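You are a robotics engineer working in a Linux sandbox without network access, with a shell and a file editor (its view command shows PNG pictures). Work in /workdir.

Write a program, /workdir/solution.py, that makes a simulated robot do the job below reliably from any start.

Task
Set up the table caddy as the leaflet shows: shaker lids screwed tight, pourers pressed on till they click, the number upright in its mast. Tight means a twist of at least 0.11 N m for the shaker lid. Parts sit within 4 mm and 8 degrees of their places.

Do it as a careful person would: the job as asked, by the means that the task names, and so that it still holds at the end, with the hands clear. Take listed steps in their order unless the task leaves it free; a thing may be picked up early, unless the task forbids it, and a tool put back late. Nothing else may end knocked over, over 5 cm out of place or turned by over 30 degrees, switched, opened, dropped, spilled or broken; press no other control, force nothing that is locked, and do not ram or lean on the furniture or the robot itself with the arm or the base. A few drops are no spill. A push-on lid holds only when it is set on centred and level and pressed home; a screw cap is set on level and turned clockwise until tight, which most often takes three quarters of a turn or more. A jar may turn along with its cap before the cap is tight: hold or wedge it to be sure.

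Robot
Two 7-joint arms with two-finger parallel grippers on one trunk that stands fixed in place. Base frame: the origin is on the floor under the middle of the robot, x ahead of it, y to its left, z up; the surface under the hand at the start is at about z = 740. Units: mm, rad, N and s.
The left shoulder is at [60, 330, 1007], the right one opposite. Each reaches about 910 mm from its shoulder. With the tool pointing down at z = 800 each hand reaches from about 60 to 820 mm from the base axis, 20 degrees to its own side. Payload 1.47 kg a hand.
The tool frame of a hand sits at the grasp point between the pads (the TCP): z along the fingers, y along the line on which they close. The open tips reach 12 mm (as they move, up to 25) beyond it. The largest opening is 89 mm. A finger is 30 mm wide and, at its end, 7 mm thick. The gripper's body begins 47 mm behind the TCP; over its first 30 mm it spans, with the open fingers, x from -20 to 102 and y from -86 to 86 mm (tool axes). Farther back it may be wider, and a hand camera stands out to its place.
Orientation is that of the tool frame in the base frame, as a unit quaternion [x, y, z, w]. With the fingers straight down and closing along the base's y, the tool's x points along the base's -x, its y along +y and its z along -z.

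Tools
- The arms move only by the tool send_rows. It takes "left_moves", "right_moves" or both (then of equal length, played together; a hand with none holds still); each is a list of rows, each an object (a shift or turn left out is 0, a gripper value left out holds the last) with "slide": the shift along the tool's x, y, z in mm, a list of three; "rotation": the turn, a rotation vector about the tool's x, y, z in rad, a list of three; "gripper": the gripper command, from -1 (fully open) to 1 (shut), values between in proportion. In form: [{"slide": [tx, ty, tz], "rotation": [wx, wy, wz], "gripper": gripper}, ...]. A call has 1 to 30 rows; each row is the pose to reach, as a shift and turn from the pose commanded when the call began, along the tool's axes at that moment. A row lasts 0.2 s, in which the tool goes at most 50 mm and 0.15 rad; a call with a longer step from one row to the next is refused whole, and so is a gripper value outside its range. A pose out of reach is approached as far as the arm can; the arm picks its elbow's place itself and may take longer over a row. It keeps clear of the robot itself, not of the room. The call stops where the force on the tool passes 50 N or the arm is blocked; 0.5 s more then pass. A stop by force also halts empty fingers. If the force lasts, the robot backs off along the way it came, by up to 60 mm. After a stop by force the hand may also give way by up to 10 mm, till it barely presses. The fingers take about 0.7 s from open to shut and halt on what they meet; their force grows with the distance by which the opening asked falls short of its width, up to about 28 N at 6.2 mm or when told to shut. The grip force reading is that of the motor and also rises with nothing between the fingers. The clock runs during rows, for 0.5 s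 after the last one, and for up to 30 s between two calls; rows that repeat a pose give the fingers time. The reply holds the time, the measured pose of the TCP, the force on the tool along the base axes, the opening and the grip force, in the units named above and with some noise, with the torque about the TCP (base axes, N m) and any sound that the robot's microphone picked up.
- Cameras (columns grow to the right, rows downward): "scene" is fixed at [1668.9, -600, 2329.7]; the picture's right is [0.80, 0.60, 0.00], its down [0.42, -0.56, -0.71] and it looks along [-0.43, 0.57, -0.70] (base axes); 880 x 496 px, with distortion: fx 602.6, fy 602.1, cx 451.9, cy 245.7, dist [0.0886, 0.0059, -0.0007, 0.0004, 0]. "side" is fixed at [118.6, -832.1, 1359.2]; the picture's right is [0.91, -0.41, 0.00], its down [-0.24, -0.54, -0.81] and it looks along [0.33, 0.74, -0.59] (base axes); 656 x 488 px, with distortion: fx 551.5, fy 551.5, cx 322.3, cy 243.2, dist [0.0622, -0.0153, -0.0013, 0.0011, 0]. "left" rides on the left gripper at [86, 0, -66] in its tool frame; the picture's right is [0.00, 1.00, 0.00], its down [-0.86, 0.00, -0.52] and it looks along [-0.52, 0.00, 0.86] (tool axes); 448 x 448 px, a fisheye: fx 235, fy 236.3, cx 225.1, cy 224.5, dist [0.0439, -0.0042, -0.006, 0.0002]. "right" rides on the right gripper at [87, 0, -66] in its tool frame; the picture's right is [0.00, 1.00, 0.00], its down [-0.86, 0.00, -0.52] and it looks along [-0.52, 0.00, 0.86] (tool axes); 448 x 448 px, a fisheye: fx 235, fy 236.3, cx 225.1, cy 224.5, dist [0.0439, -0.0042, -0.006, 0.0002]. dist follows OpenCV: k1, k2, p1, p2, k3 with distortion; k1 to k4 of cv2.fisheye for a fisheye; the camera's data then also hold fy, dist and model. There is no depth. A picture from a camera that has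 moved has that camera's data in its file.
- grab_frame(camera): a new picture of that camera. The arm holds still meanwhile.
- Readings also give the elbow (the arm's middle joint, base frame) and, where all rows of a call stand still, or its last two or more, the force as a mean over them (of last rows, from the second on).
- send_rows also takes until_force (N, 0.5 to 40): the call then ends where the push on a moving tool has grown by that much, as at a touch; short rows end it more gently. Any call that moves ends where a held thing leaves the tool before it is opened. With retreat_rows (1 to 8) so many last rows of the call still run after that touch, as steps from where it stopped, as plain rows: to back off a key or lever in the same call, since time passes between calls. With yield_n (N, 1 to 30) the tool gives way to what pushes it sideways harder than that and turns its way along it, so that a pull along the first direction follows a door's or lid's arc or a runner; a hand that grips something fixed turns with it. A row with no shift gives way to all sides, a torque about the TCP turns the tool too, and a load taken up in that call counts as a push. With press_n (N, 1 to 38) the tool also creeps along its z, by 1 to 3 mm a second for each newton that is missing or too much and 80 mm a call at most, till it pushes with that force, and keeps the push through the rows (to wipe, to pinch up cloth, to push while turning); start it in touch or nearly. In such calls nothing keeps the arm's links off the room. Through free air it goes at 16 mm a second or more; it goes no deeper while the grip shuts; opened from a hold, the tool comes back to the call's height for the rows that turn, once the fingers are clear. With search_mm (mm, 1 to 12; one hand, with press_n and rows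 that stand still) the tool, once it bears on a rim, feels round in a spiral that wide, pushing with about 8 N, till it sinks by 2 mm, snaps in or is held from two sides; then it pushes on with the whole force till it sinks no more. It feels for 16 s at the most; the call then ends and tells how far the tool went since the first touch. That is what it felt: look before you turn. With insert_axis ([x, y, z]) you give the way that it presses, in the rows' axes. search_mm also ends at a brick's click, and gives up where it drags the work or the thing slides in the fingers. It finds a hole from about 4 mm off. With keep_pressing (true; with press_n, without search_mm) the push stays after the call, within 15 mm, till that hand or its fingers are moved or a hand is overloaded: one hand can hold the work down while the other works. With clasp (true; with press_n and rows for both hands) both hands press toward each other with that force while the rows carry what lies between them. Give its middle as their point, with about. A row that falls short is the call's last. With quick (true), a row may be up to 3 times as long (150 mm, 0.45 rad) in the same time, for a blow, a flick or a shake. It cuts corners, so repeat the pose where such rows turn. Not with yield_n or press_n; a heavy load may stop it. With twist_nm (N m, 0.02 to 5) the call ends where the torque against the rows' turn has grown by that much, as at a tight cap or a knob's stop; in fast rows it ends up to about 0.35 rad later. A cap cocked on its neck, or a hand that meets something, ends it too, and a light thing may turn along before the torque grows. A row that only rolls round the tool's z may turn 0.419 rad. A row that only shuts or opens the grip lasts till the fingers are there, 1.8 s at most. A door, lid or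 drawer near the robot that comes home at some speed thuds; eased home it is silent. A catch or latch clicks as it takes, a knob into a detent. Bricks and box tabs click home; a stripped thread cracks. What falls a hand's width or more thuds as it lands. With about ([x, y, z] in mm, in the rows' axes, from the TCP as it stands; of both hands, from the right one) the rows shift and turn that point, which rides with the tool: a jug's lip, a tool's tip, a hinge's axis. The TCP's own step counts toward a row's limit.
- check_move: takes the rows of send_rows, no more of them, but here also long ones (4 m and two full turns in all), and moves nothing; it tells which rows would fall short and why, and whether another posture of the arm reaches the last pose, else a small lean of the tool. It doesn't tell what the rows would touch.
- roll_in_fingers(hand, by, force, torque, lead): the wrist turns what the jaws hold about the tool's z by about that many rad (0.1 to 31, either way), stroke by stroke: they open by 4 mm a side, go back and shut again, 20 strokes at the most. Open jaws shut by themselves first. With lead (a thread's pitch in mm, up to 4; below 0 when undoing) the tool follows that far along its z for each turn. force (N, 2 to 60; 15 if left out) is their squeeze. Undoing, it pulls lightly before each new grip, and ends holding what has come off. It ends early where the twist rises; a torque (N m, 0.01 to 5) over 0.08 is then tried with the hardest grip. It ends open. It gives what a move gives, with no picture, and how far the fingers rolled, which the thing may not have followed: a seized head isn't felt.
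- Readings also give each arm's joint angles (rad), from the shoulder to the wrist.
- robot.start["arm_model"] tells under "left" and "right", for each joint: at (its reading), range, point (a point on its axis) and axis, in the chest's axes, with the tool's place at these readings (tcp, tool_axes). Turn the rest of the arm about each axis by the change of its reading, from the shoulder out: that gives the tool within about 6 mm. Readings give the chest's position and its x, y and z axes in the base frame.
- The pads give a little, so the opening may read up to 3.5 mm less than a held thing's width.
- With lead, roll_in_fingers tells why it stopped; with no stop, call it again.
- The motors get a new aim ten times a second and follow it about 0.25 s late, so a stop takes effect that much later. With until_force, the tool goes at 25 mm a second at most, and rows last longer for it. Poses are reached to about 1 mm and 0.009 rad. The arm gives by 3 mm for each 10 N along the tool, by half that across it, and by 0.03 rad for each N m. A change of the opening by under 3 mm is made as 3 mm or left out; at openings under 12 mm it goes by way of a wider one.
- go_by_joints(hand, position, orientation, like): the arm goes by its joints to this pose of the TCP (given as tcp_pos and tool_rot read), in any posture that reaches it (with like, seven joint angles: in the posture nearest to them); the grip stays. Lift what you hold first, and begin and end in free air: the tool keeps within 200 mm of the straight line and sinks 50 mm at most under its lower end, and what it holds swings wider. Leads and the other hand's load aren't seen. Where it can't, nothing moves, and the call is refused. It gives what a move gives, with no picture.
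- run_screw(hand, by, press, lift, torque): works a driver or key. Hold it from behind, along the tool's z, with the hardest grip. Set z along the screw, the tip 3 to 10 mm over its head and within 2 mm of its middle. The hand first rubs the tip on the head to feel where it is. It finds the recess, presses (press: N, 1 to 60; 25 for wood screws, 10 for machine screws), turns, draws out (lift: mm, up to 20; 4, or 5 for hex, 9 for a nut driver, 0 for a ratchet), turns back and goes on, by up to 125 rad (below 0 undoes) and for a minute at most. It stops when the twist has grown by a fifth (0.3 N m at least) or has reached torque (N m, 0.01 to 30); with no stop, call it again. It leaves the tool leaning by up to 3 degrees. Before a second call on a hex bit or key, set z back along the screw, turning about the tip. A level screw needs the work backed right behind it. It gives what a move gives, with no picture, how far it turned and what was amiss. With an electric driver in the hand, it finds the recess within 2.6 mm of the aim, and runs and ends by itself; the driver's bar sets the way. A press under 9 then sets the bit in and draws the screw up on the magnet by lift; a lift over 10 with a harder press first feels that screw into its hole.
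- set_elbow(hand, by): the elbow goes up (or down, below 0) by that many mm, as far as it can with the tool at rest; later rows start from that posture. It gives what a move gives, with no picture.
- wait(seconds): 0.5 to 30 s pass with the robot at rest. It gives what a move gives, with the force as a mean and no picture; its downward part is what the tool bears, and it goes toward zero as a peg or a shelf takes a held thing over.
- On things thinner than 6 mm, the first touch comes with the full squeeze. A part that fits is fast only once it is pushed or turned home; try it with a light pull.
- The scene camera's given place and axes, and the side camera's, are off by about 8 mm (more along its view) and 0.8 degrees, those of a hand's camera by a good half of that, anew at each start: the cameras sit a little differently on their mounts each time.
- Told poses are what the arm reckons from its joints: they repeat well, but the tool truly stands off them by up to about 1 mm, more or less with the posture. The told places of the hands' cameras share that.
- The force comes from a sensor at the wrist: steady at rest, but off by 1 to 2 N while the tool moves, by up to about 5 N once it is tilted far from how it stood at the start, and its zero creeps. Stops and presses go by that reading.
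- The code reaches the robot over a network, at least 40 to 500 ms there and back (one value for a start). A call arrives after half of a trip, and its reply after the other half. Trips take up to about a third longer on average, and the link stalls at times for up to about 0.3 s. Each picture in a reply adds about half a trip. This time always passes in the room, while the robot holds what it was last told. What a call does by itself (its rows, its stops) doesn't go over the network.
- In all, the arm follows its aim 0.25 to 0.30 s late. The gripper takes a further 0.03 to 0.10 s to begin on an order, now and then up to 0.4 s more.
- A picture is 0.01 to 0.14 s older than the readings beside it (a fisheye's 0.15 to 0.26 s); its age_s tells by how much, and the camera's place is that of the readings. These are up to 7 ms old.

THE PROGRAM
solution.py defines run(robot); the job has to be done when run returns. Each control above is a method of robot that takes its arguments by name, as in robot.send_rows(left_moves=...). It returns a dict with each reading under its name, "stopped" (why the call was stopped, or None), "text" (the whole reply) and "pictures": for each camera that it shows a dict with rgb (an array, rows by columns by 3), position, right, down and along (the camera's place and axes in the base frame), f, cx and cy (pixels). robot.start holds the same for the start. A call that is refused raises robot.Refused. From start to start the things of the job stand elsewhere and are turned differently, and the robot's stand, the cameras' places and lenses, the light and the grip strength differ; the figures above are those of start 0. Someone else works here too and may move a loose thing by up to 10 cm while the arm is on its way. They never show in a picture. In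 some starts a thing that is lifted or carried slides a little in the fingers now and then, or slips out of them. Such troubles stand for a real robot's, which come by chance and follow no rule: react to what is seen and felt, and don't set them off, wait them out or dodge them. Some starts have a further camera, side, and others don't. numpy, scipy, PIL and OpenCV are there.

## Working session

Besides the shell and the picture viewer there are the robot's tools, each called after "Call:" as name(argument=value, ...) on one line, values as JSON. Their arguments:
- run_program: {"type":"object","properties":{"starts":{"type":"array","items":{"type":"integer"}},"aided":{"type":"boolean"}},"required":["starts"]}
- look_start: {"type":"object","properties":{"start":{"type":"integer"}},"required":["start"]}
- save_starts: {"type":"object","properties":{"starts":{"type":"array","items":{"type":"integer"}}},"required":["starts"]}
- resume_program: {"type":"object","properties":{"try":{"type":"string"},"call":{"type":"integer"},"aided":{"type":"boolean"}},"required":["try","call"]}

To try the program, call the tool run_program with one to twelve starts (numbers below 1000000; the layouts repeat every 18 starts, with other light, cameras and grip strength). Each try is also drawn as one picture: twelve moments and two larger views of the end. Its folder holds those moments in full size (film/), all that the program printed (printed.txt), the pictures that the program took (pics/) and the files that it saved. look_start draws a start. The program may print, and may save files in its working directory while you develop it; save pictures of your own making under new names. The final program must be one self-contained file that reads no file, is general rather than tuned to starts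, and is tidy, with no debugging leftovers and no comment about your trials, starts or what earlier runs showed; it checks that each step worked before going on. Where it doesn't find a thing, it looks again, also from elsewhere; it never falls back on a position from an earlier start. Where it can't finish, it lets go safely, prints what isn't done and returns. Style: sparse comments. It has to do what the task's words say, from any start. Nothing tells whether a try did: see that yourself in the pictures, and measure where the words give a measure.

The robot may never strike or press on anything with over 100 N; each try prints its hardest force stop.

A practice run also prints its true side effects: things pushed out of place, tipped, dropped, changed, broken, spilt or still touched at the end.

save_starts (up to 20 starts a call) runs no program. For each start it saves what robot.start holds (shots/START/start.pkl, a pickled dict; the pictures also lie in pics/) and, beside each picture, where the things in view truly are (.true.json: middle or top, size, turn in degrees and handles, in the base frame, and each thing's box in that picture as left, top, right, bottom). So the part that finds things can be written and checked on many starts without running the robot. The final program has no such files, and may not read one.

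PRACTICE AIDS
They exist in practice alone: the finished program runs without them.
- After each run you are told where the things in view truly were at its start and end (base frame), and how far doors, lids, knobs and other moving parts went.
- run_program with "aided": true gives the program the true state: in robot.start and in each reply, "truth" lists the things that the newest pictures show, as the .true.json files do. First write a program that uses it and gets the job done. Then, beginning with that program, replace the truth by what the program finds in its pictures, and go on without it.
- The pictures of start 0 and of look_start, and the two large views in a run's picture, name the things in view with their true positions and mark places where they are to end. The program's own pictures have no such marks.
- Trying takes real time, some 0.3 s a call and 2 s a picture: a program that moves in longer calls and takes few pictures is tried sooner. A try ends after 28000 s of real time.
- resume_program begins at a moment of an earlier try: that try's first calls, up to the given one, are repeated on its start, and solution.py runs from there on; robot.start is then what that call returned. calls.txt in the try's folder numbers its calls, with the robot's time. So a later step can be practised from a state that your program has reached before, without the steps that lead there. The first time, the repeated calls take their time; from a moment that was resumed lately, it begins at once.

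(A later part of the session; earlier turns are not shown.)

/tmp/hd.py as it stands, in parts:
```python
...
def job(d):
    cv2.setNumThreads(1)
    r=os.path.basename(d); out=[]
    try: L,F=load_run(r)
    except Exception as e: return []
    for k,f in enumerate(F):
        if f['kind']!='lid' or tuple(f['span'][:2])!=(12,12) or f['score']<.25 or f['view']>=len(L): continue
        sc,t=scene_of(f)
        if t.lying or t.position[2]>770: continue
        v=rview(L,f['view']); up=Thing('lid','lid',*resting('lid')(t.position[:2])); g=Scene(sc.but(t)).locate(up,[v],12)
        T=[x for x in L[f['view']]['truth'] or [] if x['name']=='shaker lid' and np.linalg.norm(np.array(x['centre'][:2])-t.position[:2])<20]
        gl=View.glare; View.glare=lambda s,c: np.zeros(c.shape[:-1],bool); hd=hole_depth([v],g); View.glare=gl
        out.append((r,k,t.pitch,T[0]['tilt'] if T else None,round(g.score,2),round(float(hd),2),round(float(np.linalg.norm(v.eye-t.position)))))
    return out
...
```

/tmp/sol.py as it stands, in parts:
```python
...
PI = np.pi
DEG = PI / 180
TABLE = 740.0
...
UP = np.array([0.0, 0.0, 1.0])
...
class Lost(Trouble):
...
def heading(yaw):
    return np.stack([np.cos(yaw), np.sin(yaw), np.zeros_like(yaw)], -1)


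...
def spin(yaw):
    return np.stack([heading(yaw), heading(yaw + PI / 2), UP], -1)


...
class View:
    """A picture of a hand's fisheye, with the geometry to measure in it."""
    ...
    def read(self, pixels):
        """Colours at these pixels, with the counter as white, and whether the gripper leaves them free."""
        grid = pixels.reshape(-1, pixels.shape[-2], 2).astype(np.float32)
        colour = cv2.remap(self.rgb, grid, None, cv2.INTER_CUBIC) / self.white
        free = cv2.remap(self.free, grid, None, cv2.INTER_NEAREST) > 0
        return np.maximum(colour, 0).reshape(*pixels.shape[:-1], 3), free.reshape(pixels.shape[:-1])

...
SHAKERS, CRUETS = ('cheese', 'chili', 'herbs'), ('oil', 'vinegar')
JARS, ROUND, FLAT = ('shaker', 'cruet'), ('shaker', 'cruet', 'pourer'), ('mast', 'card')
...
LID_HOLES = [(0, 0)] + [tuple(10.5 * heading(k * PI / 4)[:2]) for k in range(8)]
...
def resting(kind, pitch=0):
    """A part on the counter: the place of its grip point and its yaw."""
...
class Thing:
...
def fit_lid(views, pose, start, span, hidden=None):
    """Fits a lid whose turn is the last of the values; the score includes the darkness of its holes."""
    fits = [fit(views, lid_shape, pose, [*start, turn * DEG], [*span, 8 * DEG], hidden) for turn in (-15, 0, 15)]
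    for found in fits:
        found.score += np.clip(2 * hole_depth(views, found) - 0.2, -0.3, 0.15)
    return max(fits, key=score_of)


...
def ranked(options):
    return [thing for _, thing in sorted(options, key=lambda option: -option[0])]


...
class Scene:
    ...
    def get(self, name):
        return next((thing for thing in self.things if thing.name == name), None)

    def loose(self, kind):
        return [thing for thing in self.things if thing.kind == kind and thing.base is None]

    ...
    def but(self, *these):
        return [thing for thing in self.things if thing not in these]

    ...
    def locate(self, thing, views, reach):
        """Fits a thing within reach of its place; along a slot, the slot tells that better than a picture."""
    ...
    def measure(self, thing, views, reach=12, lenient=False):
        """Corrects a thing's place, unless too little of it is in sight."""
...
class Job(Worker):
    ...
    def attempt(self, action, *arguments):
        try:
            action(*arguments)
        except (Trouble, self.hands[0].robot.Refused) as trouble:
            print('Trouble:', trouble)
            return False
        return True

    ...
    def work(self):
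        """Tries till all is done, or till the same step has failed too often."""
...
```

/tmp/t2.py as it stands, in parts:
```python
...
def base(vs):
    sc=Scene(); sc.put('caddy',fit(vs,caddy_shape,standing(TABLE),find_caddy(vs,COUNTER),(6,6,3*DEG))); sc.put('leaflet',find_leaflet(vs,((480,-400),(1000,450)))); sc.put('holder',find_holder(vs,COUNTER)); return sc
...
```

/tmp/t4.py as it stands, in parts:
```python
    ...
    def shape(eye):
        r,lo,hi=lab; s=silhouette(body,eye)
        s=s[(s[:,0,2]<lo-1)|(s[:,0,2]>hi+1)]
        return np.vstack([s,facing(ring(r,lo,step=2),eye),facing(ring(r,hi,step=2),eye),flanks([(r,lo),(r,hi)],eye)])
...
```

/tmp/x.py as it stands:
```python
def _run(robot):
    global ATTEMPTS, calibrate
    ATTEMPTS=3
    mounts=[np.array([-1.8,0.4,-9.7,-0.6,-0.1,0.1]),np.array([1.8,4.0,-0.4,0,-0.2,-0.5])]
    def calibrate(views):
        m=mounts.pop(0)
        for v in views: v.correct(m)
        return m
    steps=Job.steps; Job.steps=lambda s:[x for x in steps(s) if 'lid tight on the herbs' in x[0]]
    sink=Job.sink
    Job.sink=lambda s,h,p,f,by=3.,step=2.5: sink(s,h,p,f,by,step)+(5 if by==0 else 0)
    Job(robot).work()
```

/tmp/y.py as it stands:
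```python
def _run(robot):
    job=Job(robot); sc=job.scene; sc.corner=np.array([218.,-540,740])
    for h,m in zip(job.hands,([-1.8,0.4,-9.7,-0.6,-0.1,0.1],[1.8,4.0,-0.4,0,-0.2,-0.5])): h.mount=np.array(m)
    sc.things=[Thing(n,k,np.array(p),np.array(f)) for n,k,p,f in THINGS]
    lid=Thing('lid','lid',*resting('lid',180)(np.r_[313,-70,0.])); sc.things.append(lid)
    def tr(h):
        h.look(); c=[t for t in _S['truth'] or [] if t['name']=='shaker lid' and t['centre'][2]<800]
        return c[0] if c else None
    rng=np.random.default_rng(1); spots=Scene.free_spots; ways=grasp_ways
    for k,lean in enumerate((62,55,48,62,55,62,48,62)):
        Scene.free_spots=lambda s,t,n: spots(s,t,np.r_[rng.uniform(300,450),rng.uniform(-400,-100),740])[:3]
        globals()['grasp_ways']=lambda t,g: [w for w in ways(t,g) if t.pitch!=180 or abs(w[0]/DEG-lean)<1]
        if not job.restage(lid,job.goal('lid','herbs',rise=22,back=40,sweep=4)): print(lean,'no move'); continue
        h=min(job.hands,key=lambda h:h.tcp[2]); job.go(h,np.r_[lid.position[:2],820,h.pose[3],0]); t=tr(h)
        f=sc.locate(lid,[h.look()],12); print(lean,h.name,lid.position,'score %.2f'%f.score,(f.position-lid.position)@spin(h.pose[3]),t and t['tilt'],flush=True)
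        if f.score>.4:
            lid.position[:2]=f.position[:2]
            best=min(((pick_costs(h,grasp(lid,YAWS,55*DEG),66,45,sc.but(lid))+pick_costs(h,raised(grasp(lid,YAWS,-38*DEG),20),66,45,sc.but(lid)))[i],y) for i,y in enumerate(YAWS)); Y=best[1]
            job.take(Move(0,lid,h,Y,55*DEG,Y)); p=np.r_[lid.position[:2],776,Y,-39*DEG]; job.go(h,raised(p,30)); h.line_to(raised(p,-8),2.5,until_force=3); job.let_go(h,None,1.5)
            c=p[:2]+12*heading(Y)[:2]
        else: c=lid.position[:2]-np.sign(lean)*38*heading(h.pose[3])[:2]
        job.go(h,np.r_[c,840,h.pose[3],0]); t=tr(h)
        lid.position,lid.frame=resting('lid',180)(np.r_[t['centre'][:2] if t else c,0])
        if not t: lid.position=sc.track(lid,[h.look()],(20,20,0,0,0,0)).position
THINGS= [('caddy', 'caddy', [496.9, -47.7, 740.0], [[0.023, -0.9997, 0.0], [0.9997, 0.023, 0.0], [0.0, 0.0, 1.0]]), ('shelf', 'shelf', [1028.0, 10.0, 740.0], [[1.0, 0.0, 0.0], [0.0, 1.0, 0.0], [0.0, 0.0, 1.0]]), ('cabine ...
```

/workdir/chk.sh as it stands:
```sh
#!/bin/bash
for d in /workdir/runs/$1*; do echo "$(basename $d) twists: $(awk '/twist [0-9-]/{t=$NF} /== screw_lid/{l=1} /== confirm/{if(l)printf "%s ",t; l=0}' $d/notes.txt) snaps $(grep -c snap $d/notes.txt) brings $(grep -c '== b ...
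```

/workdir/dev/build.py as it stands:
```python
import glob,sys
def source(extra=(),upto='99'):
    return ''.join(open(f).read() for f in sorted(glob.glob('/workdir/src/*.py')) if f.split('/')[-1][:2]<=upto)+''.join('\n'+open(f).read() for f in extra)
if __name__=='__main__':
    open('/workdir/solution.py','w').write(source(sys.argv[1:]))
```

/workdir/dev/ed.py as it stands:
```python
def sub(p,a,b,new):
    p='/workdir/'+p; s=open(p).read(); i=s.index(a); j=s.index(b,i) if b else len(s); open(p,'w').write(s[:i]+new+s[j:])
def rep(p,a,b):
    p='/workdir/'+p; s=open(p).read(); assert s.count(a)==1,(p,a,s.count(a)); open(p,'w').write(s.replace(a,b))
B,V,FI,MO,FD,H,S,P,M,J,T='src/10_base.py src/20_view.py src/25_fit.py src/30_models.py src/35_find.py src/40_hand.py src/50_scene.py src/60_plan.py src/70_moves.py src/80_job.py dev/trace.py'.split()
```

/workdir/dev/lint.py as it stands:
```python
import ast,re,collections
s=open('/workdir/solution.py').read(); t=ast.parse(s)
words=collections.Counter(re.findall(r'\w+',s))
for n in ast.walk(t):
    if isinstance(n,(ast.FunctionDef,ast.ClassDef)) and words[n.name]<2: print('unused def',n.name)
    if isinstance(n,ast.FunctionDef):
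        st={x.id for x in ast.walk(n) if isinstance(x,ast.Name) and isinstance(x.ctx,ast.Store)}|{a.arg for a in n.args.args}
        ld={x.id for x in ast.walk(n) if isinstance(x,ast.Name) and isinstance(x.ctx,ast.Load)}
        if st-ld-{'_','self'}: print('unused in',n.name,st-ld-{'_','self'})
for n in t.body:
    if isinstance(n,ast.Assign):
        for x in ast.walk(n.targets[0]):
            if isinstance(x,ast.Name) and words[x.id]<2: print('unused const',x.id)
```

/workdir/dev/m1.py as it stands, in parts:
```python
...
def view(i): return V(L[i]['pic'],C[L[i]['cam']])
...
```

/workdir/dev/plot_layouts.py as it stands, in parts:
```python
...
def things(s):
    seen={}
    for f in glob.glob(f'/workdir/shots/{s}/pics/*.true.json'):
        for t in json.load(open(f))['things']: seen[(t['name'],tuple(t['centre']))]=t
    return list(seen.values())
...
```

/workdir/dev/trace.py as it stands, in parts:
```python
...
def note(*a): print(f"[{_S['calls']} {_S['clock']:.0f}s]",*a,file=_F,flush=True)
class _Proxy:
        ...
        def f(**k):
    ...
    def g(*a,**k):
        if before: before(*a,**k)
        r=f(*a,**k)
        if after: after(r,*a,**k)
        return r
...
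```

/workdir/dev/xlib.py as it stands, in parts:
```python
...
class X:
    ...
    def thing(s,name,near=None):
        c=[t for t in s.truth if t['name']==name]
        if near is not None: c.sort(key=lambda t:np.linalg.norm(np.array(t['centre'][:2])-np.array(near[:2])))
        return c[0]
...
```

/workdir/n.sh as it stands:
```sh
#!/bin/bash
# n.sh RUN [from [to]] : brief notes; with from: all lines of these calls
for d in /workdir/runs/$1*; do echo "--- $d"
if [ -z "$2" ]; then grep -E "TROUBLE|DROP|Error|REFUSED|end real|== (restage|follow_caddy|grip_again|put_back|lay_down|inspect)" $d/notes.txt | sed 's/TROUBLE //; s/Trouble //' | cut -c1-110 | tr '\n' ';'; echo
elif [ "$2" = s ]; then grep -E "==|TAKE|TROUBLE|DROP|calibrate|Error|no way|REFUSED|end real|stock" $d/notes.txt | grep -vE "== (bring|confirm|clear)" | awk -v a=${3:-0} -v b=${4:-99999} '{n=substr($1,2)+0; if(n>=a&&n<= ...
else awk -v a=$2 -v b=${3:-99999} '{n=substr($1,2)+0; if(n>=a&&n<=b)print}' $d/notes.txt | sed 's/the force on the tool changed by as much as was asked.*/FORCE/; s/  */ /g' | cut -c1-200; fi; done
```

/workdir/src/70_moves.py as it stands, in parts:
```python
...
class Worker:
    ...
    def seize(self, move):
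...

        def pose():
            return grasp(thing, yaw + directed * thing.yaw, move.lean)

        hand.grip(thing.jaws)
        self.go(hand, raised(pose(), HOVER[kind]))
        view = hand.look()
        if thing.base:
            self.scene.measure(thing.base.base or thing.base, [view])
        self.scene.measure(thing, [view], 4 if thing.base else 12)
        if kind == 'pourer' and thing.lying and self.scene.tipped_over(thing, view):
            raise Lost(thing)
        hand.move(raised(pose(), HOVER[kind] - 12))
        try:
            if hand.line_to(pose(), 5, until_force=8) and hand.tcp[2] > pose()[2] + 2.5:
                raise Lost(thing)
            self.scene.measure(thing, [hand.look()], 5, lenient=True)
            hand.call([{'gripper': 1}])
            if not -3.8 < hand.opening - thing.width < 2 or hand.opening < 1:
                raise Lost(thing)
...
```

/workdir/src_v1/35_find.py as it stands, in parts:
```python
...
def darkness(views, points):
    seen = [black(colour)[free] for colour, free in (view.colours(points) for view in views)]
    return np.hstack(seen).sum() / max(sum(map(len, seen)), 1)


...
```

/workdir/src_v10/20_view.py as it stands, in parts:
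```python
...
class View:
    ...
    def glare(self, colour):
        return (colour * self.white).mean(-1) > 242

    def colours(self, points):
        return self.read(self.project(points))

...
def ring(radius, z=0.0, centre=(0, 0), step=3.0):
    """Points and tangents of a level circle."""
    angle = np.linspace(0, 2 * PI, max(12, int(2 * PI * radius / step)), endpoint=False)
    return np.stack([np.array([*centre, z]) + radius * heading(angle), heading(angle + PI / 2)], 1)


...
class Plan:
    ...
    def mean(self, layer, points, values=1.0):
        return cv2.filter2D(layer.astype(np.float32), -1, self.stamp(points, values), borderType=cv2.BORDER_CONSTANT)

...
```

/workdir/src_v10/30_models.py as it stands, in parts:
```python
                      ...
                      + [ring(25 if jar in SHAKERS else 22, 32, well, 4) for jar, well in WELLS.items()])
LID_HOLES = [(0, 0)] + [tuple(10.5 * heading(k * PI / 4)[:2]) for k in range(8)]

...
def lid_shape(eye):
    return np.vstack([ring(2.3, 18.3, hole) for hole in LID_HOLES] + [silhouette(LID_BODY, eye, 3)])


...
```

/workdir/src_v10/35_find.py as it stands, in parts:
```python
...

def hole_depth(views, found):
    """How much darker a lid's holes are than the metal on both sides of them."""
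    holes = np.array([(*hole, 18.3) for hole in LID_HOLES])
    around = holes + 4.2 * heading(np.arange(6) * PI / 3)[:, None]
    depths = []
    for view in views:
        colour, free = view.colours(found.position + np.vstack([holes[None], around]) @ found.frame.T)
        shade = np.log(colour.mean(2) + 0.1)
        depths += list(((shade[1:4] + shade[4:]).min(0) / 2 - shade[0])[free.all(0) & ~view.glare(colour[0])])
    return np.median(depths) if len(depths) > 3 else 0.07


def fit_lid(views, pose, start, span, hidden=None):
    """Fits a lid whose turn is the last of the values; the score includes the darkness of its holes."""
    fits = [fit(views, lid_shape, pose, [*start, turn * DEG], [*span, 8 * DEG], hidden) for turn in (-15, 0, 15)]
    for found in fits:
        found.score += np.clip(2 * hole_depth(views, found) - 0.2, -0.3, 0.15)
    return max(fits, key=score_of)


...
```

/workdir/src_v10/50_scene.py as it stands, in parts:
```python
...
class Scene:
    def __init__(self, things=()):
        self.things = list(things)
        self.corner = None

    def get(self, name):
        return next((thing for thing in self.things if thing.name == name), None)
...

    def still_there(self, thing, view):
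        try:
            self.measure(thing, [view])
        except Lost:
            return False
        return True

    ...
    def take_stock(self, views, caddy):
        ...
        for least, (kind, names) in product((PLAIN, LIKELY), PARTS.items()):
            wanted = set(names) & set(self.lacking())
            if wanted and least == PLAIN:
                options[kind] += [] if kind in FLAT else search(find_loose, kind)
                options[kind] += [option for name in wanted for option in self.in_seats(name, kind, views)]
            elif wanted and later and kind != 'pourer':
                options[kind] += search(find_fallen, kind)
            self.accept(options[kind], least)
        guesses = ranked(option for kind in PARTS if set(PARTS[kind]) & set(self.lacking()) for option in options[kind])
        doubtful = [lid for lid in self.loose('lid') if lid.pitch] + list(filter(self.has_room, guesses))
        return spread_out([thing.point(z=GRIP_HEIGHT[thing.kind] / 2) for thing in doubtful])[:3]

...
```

```bash
cd /workdir/dev; python3 f.py 061 130 4 4 82r 84 51r 53; cat ../src/25_fit.py
```

```text
# ---------------------------------------------------------------- fitting outlines to pictures

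class Trace:
    """The contrast across each point of an outline, within so many pixels of where it is expected."""

    STEP = 0.5

    def __init__(self, view, edges, reach, hidden=None):
        self.at = view.project(edges[:, 0])
        along = view.project(edges[:, 0] + edges[:, 1]) - self.at
        along /= np.linalg.norm(along, axis=1, keepdims=True) + 1e-9
        self.normal = along[:, ::-1] * [1, -1]
        self.offsets = np.arange(-reach, reach + 0.1, self.STEP)
        across = self.at[:, None] + self.offsets[:, None] * self.normal[:, None]
        colour, free = view.read(np.array([across + side * along[:, None] for side in (-1.5, 0, 1.5)]))
        colour = colour.mean(0)
        slope = ndimage.gaussian_filter1d(colour, 1.5, axis=1, order=1, mode='nearest') / self.STEP
        level = ndimage.gaussian_filter1d(colour.mean(2), 5, axis=1, mode='nearest') + 0.15
        self.size = np.linalg.norm(slope, axis=2)
        self.free = free[1] & ~hidden(edges[:, 0], view)[:, None] if hidden else free[1]
        self.strength = self.free * self.size / (self.size + 0.07 * level)
        self.seen = self.free[:, len(self.offsets) // 2]
        self.washed_out = self.seen & view.glare(colour[:, np.abs(self.offsets) <= 1]).all(1)

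    def support(self, shifts):
        """Sum of the contrast met when the points are shifted by so many pixels (points by trials)."""
        ridge = self.strength - 0.6 * ndimage.uniform_filter1d(self.strength, 13, axis=1, mode='nearest')
        cells = np.clip(np.rint((shifts - self.offsets[0]) / self.STEP).astype(int), 0, len(self.offsets) - 1)
        return np.take_along_axis(np.where(self.free, ridge, 0.1), cells, 1).sum(0)

    def nearest(self, within):
        """Offset and weight of the best edge near each point."""
        left, here, right = self.size[:, :-2], self.size[:, 1:-1], self.size[:, 2:]
        nearness = np.clip(1 - (self.offsets[1:-1] / within) ** 2, 0, 1)
        merit = (here > left) * (here >= right) * self.strength[:, 1:-1] * nearness
        rows, best = np.arange(len(merit)), merit.argmax(1)
        left, here, right = left[rows, best], here[rows, best], right[rows, best]
        fraction = np.clip(0.5 * (left - right) / np.minimum(left - 2 * here + right, -1e-9), -1, 1)
        return self.offsets[best + 1] + fraction * self.STEP, merit[rows, best] ** 2


@dataclass
class Fit:
    values: np.ndarray
    score: float
    seen: float
    position: np.ndarray
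    frame: np.ndarray


def fit(views, shape, pose, start, span, hidden=None):
    """Moves a shape, standing at pose(values), onto the edges of the pictures, within start +- span."""
    values, span = np.array(start, float), np.array(span, float)

    def trace(reach=None):
        position, frame = pose(values)
        nudged = [pose(values + nudge) for nudge in np.diag(span / 100)]
        traces, slopes = [], []
        for view in views:
            local = shape((view.eye - position) @ frame)
            edges = placed(local, position, frame)
            pixels = view.project(edges[:, 0])
            moved = np.stack([view.project(p + local[:, 0] @ f.T) - pixels for p, f in nudged], 2) * 100
            wide = reach or min(np.ceil(np.percentile(np.linalg.norm(moved, axis=1).sum(1), 90)) + 4, 70)
            traces.append(Trace(view, edges, wide, hidden))
            slopes.append(np.einsum('nik,ni->nk', moved, traces[-1].normal))
        return traces, slopes

    traces, slopes = trace()
    counts = np.clip(np.percentile(np.abs(np.vstack(slopes)), 85, axis=0) / 0.7, 1, 12000 ** (1 / len(span)) / 2)
    trials = np.stack(np.meshgrid(*[np.linspace(-1, 1, 2 * int(n) + 1) for n in counts]), -1).reshape(-1, len(span))
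    support = [sum(t.support(s @ some.T) for t, s in zip(traces, slopes))
               for some in np.array_split(trials, len(trials) // 1500 + 1)]
    values += span * trials[np.hstack(support).argmax()]
    for within in (3.0, 2.0, 1.5, 1.5):
        traces, slopes = trace(6)
        offsets, weights = np.hstack([t.nearest(within) for t in traces])
        slope = np.vstack(slopes)
        values += span * np.linalg.solve(slope.T * weights @ slope + 2 * np.eye(len(span)), slope.T * weights @ offsets)
    seen = np.hstack([t.seen for t in traces])
    telling = seen.sum() - 0.75 * sum(t.washed_out.sum() for t in traces)
    return Fit(values, np.sqrt(weights).sum() / max(telling, 15), seen.mean() * len(views), *pose(values))
```

View /workdir/v/a.png

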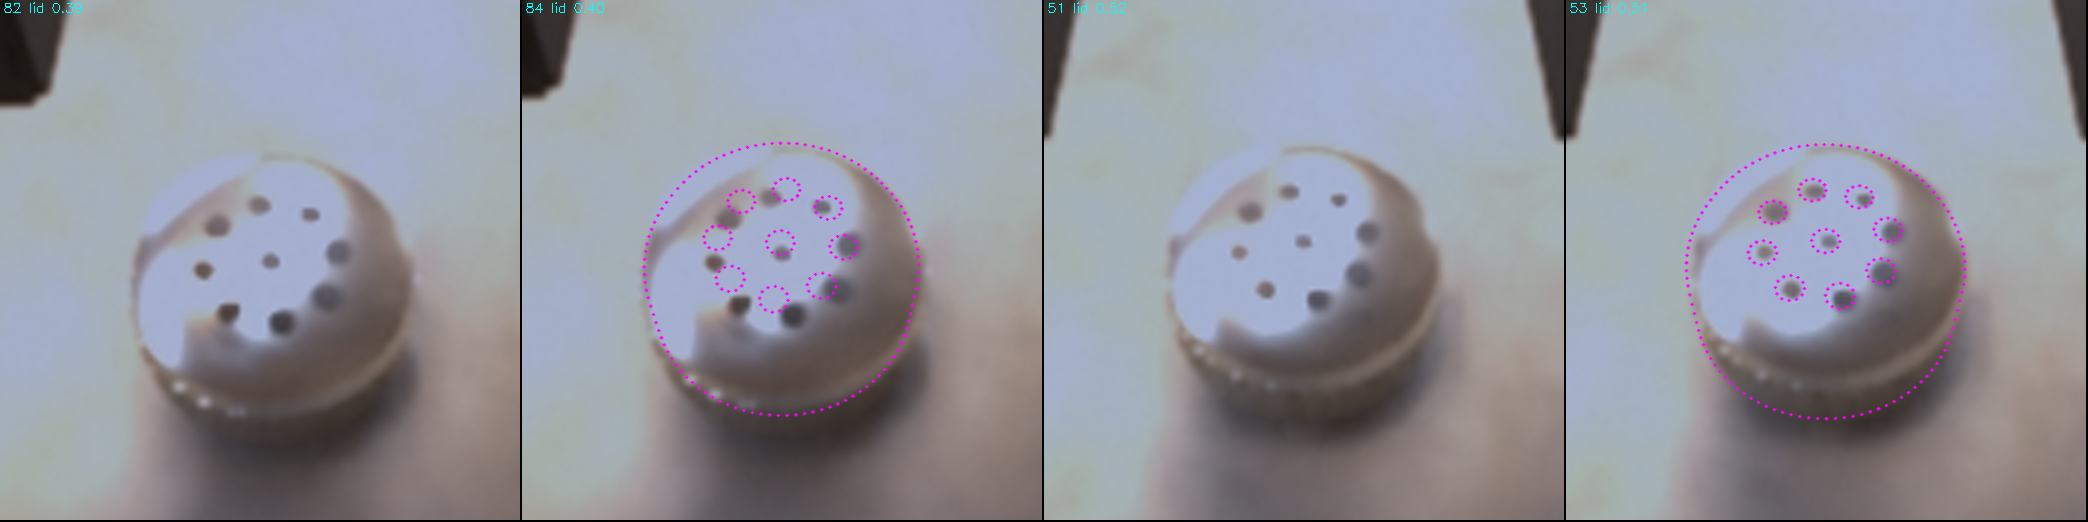

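```bash
cd /workdir/dev; python3 - <<'E'
from ed import *
sub(FD,"def hole_depth(","def fit_lid(",'''def darkness(view, spots):
    """How much darker spots on a lid are than the metal on both sides of them, and where the picture can tell."""
    colour, free = view.colours(np.array([spots] + [spots + 4.2 * heading(k * PI / 3) for k in range(6)]))
    shade = np.log(colour.mean(-1) + 0.1)
    return (shade[1:4] + shade[4:]).min(0) / 2 - shade[0], free.all(0) & ~view.glare(colour[0])


def hole_depth(views, found):
    depth, telling = np.hstack([darkness(view, found.position + LID_HOLES @ found.frame.T) for view in views])
    return np.median(depth[telling > 0]) if telling.sum() > 3 else 0.07


def shows_holes(view, place):
    """Whether a close picture shows the holes of an upright lid near a place on the counter."""
    feet = np.array([(*(place + shift), TABLE) for shift in product(range(-12, 13), repeat=2)])
    depth, _ = darkness(view, feet[:, None, None] + [LID_HOLES @ spin(turn * DEG) for turn in range(0, 45, 5)])
    return np.median(depth, -1).max() > 0.17


''')
rep(MO,"LID_HOLES = [(0, 0)] + [tuple(10.5 * heading(k * PI / 4)[:2]) for k in range(8)]","LID_HOLES = np.vstack([np.zeros(3), 10.5 * heading(np.arange(8) * PI / 4)]) + 18.3 * UP")
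rep(MO,"ring(2.3, 18.3, hole) for hole in LID_HOLES","ring(2.3, hole[2], hole[:2]) for hole in LID_HOLES")
E
grep -n "def ring" -A6 ../src/*.py; grep -n "def read" -A16 ../src/20_view.py; grep -n LID_HOLES ../src/*; head -12 h.py
```

```text
../src/20_view.py:76:def ring(radius, z=0.0, centre=(0, 0), step=3.0):
../src/20_view.py-77-    """Points and tangents of a level circle."""
../src/20_view.py-78-    angle = np.linspace(0, 2 * PI, max(12, int(2 * PI * radius / step)), endpoint=False)
../src/20_view.py-79-    return np.stack([np.array([*centre, z]) + radius * heading(angle), heading(angle + PI / 2)], 1)
../src/20_view.py-80-
../src/20_view.py-81-
../src/20_view.py-82-def line(start, end, step=3.0):
52:    def read(self, pixels):
53-        """Colours at these pixels, with the counter as white, and whether the gripper leaves them free."""
54-        grid = pixels.reshape(-1, pixels.shape[-2], 2).astype(np.float32)
55-        colour = cv2.remap(self.rgb, grid, None, cv2.INTER_CUBIC) / self.white
56-        free = cv2.remap(self.free, grid, None, cv2.INTER_NEAREST) > 0
57-        return np.maximum(colour, 0).reshape(*pixels.shape[:-1], 3), free.reshape(pixels.shape[:-1])
58-
59-    def glare(self, colour):
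60-        return (colour * self.white).mean(-1) > 242
61-
62-    def colours(self, points):
63-        return self.read(self.project(points))
64-
65-    def counter_colours(self):
66-        x, y = np.meshgrid(*[np.arange(-240, 241, 12.0) + middle for middle in self.eye[:2] - 50 * self.tool[:2, 0]])
67-        colour, free = self.colours(np.dstack([x, y, np.full_like(x, TABLE)]))
68-        colour = colour[free] * self.white if free.any() else self.rgb.reshape(-1, 3)
../src/30_models.py:16:LID_HOLES = np.vstack([np.zeros(3), 10.5 * heading(np.arange(8) * PI / 4)]) + 18.3 * UP
../src/30_models.py:79:    return np.vstack([ring(2.3, hole[2], hole[:2]) for hole in LID_HOLES] + [silhouette(LID_BODY, eye, 3)])
../src/35_find.py:83:    depth, telling = np.hstack([darkness(view, found.position + LID_HOLES @ found.frame.T) for view in views])
../src/35_find.py:90:    depth, _ = darkness(view, feet[:, None, None] + [LID_HOLES @ spin(turn * DEG) for turn in range(0, 45, 5)])
import sys,time,pickle,glob
sys.path.insert(0,'/workdir/dev')
from build import source
from data import *
open('/tmp/sol.py','w').write(source()); sys.path.insert(0,'/tmp')
from sol import *
import sol
def mkview(e,mount=None):
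    h=e['cam']; s=e['state']
    v=View(e['pic'],np.array(s[h+'_tcp_pos'],float),Rotation.from_quat(s[h+'_tool_rot']).as_matrix(),s[h+'_grip_width'],np.zeros(6) if mount is None else mount[h]); v.hand=h; v.tag=e['tag']; v.truth=e.get('truth')
    return v
def rload(r): return pickle.load(open(glob.glob(f'/workdir/runs/{r}*')[0]+'/log.pkl','rb'))
```

```bash
cd /workdir/dev; python3 - <<'E'
from ed import *
rep(FD,"""    depth, _ = darkness(view, feet[:, None, None] + [LID_HOLES @ spin(turn * DEG) for turn in range(0, 45, 5)])
    return np.median(depth, -1).max() > 0.17
""","""    holes = np.array([LID_HOLES @ spin(turn * DEG) for turn in range(0, 45, 5)])
    depth, _ = darkness(view, holes[:, :, None] + feet)
    return np.median(depth, 1).max()
""")
E
python3 - <<'E'
s=open('/tmp/hd.py').read()
s=s.replace("; g=Scene(sc.but(t)).locate(up,[v],12)","").replace("gl=View.glare; View.glare=lambda s,c: np.zeros(c.shape[:-1],bool); hd=hole_depth([v],g); View.glare=gl","hd=shows_holes(v,t.position[:2])").replace("round(g.score,2)","round(f['score'],2)").replace("f['score']<.25","f['score']<.2")
open('/tmp/hd.py','w').write(s)
E
time PYTHONPATH=.:$PYTHONPATH python3 /tmp/hd.py
```

```text
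189 27 [0.37 0.42 0.58 0.72] [128. 162. 188.]
038_start121 102 0 None 0.81 0.32 164
049_start200 178 0 None 0.74 0.36 166
043_start173 103 0 None 0.8 0.37 179
061_start201 51 0 0 0.52 0.37 170
048_start191 118 0 None 0.77 0.38 157
038_start119 187 0 None 0.79 0.4 180
044_start164 187 0 None 0.75 0.4 180
047_start182 179 0 None 0.76 0.4 162
061_start201 36 0 0 0.56 0.42 169
061_start201 82 0 0 0.39 0.42 170

049_start201 266 180 None 0.28 0.26 162
060_start201 35 180 None 0.51 0.14 132
060_start201 25 180 None 0.47 0.09 128
040_start144 178 180 None 0.52 0.08 128
060_start201 15 180 180 0.44 0.07 162
061_start201 45 180 180 0.41 0.05 162
061_start201 76 180 180 0.41 0.04 161
040_start144 194 180 None 0.49 0.02 163
049_start201 368 180 None 0.39 0.02 163
049_start201 402 180 None 0.35 0.02 163
real	0m6.091s
user	0m8.821s
sys	0m2.045s
```

```bash
cd /workdir/dev; python3 - <<'E'
from ed import *
rep(FD,"    return np.median(depth, 1).max()\n","    return np.median(depth, 1).max() > 0.17\n")
rep(S,"        self.corner = None\n","        self.corner = None\n        self.misread_lids = []\n")
rep(S,"    def still_there(",'''    def check_side(self, lid, view):
        """Tells from a close picture which way up a lid is; a mistake is noted for the next stocktaking."""
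        pitch = 0 if shows_holes(view, lid.position[:2]) else 180
        if pitch != lid.pitch:
            self.misread_lids.append(resting('lid', pitch)(lid.position[:2]))
            raise Lost(lid)

    def still_there(''')
rep(S,"        guesses = ranked(","""        for lid, (position, frame) in product(self.loose('lid'), self.misread_lids):
            if np.linalg.norm((lid.position - position)[:2]) < 8:
                lid.position, lid.frame = position, frame
        guesses = ranked(""")
rep(M,"""            self.scene.measure(thing.base.base or thing.base, [view])
""","""            self.scene.measure(thing.base.base or thing.base, [view])
        elif kind == 'lid' and not thing.lying:
            self.scene.check_side(thing, view)
""")
E
cd ..; python3 - <<'E'
s=open('/tmp/y.py').read(); things=s[s.index('THINGS='):]
open('/tmp/x.py','w').write('''def _run(robot):
    global ATTEMPTS, calibrate
    ATTEMPTS=4
    job=Job(robot); sc=job.scene; sc.corner=np.array([218.,-540,740])
    for h,m in zip(job.hands,([-1.8,0.4,-9.7,-0.6,-0.1,0.1],[1.8,4.0,-0.4,0,-0.2,-0.5])): h.mount=np.array(m)
    mounts=[h.mount for h in job.hands]
    def calibrate(views): return mounts.pop(0)
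    sc.things=[Thing(n,k,np.array(p),np.array(f)) for n,k,p,f in THINGS]
    for n in SHAKERS: sc.get(n).base=sc.get('caddy')
    for n in FLAT: sc.get(n).base=sc.get('holder')
    for t in sc.loose('lid'): t.base=min(map(sc.get,SHAKERS),key=lambda j:np.linalg.norm(j.position-t.position)); t.base.closed=True
    sc.things.append(Thing('lid','lid',*resting('lid',0)(np.r_[313,-70,0.])))
    steps=Job.steps; Job.steps=lambda s:[x for x in steps(s) if 'lid tight on the herbs' in x[0]]
    sink=Job.sink
    Job.sink=lambda s,h,p,f,by=3.,step=2.5: sink(s,h,p,f,by,step)+(5 if by==0 else 0)
    hf=Job.holds_fast
    def holds(s,h,free):
        r=hf(s,h,free); note('holds',r,free); Job.sink=sink; return r
    Job.holds_fast=holds
    job.attempt(job.screw_lid,'herbs')
    job.work()
'''+things)
E
python3 dev/build.py dev/trace.py /tmp/x.py
```

```text
(no output)
```

Call:
resume_program(try="051_start201", call=939, aided=true)

```text
start 201: the program ran to its end; ended at 1952 s after 246 calls; force stops 0; side effects: none; picture: runs/062_start201/film.png
truly, at the start (base frame, mm): table caddy middle [498.0, -48.0, 756.0], turned 88.0 degrees; cheese shaker middle [489.0, 168.0, 777.0], turned 15.0 degrees; chili shaker middle [412.0, 196.0, 777.0], turned -75.0 degrees; herb shaker middle [283.0, 123.0, 777.0], turned 125.0 degrees; oil cruet middle [359.0, 62.0, 793.0], turned 22.0 degrees; vinegar cruet middle [310.0, 210.0, 793.0], turned 14.0 degrees; number mast middle [505.0, -220.0, 815.0], turned -90.0 degrees; table number card middle [505.0, -305.0, 776.0], turned -90.0 degrees; shaker lid middle [330.0, -439.0, 749.0], turned -76.0 degrees; shaker lid middle [376.0, -269.0, 749.0], turned 50.0 degrees; shaker lid middle [328.0, -33.0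, 749.0], turned 146.0 degrees; pourer middle [269.0, -279.0, 755.0], turned -43.0 degrees; pourer middle [627.0, -269.0, 755.0], turned 25.0 degrees; number holder middle [505.0, -265.0, 751.0], turned -90.0 degrees; caddy leaflet middle [688.0, 18.0, 873.0], turned -91.0 degrees
truly, at the end (base frame, mm): table caddy middle [497.0, -47.0, 756.0], turned 88.0 degrees; cheese shaker middle [530.0, -117.0, 785.0], turned 77.0 degrees; chili shaker middle [531.0, -48.0, 785.0], turned -127.0 degrees; herb shaker middle [534.0, 20.0, 785.0], turned 51.0 degrees; oil cruet middle [359.0, 62.0, 793.0], turned 22.0 degrees; vinegar cruet middle [310.0, 210.0, 793.0], turned 14.0 degrees; number mast middle [505.0, -220.0, 815.0], turned -90.0 degrees; table number card middle [505.0, -305.0, 776.0], turned -90.0 degrees; shaker lid middle [531.0, -48.0, 819.0], turned -158.0 degrees; shaker lid middle [530.0, -117.0, 819.0], turned -81.0 degrees; shaker lid middle [534.0, 20.0, 819.0], turned 69.0 degrees; pourer middle [269.0, -279.0, 755.0], turned -43.0 degrees; pourer middle [627.0, -269.0, 755.0], turned 25.0 degrees; portion collar middle [340.0, 480.0, 746.0], turned -90.0 degrees; portion collar middle [340.0, 545.0, 746.0], turned -90.0 degrees; pump knob middle [440.0, 435.0, 751.0], turned -90.0 degrees
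Trouble: the lid is not where it was
```

```bash
cd /workdir; ./n.sh 062 s | cut -c1-120; grep -B4 -A6 "== holds_fast" runs/062_start201/notes.txt | sed 's/ j [-0-9. ]*/ /; s/  */ /g; s/the force on the tool changed.*/FORCE/' | cut -c1-150; ./chk.sh 062
```

```text
--- /workdir/runs/062_start201
[0 0s] == screw_lid herbs
[0 0s] TAKE lid left cost 1.4 yaw -60 lean -8 set -60
[8 1546s] TROUBLE Lost the lid is not where it was
[70 1621s] stock [] caddy(497,-48) shelf(1028,10) cabinet(-2,-910) leaflet(593,18) holder(505,-265) herbs*(534,20) chili
[70 1621s] == close_ups [315.6 -71.2 754.8]
[100 1684s] stock [] caddy(497,-48) shelf(1028,10) cabinet(-2,-910) leaflet(593,18) holder(505,-265) herbs*(534,20) chil
[100 1684s] == screw_lid herbs
[100 1684s] == restage lid 
[105 1723s] TAKE lid right cost 1.2 yaw 130 lean 48 set 130
[121 1744s] == turn_over right  
[138 1772s] TAKE lid left cost 1.4 yaw -60 lean -8 set -60
[158 1805s] == holds_fast left 
[163 1813s] == grip_again 
[163 1813s] TAKE lid left cost 2.4 yaw -60 lean 0 set -60
[173 1825s] == tighten left 
[210 1906s] == draw_tight left    
[222 1920s] == inspect
[246 1952s] end real 466
[156 1800s] fit 82 herbs v 22 (2.5, 2.5, 2.5, 0, 0, 0.0) score 0.67 seen 1.00 d [-0.6 0.2 0.3] err [ 1.5 -1. 0.3] tilt 0.0/0
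[156 1800s] fit 83 herbs v 22 (2.5, 2.5, 2.5, 0, 0, 0.0) score 0.67 seen 1.00 d [-0.5 0.2 0.2] err [ 1.5 -0.9 0.2] tilt 0.0/0
[157 1802s] > l 6 [534.1 18. 857.3] -60.0 -7.9 F [0.0, 0.1, 0.6] Tz 0.01 w 46.8 
[158 1805s] > l 17 {'until_force': 4} [534.3 18.1 842.1] -60.0 -7.9 F [0.2, 0.2, 0.8] Tz 0.01 w 46.8 FORCE
[158 1805s] == holds_fast left 
[159 1807s] > l 6 [534.6 17.2 851. ] -60.0 -7.9 F [0.1, 0.2, -0.8] Tz 0.01 w 46.8 
[160 1809s] > l 9 {'until_force': 3} [534.6 17.3 842.3] -60.0 -7.9 F [0.2, 0.1, 0.5] Tz 0.01 w 46.8 FORCE
[160 1809s] holds True [0.1 0.1 0.6]
[161 1811s] > l 3 [534.6 17.3 842.3] -60.0 -7.9 F [0.4, 0.1, 0.8] Tz 0.01 w 46.8 
[162 1812s] > l 1 {'g': -0.37} [534.5 17.3 842.3] -60.0 -7.9 F [0.1, 0.0, 0.8] Tz 0.01 w 60.8 
[163 1813s] > l 6 [534. 17.5 887.3] -60.0 -7.9 F [0.0, 0.2, 0.6] Tz 0.0 w 60.8 
062_start201 twists: 0.205  snaps 0 brings 1 searches 0 thuds 0 reach 0
```

```bash
cd /workdir; python3 dev/build.py; python3 dev/lint.py; awk 'length>120{print FILENAME": "FNR}' src/*; python3 dev/build.py dev/trace.py; rm -rf src_v11; cp -r src src_v11; df -h . | tail -1
```

```text
unused in leaflet_shape {'eye'}
unused def run
/dev/vda        252G  8.7G   73G  11% /
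```

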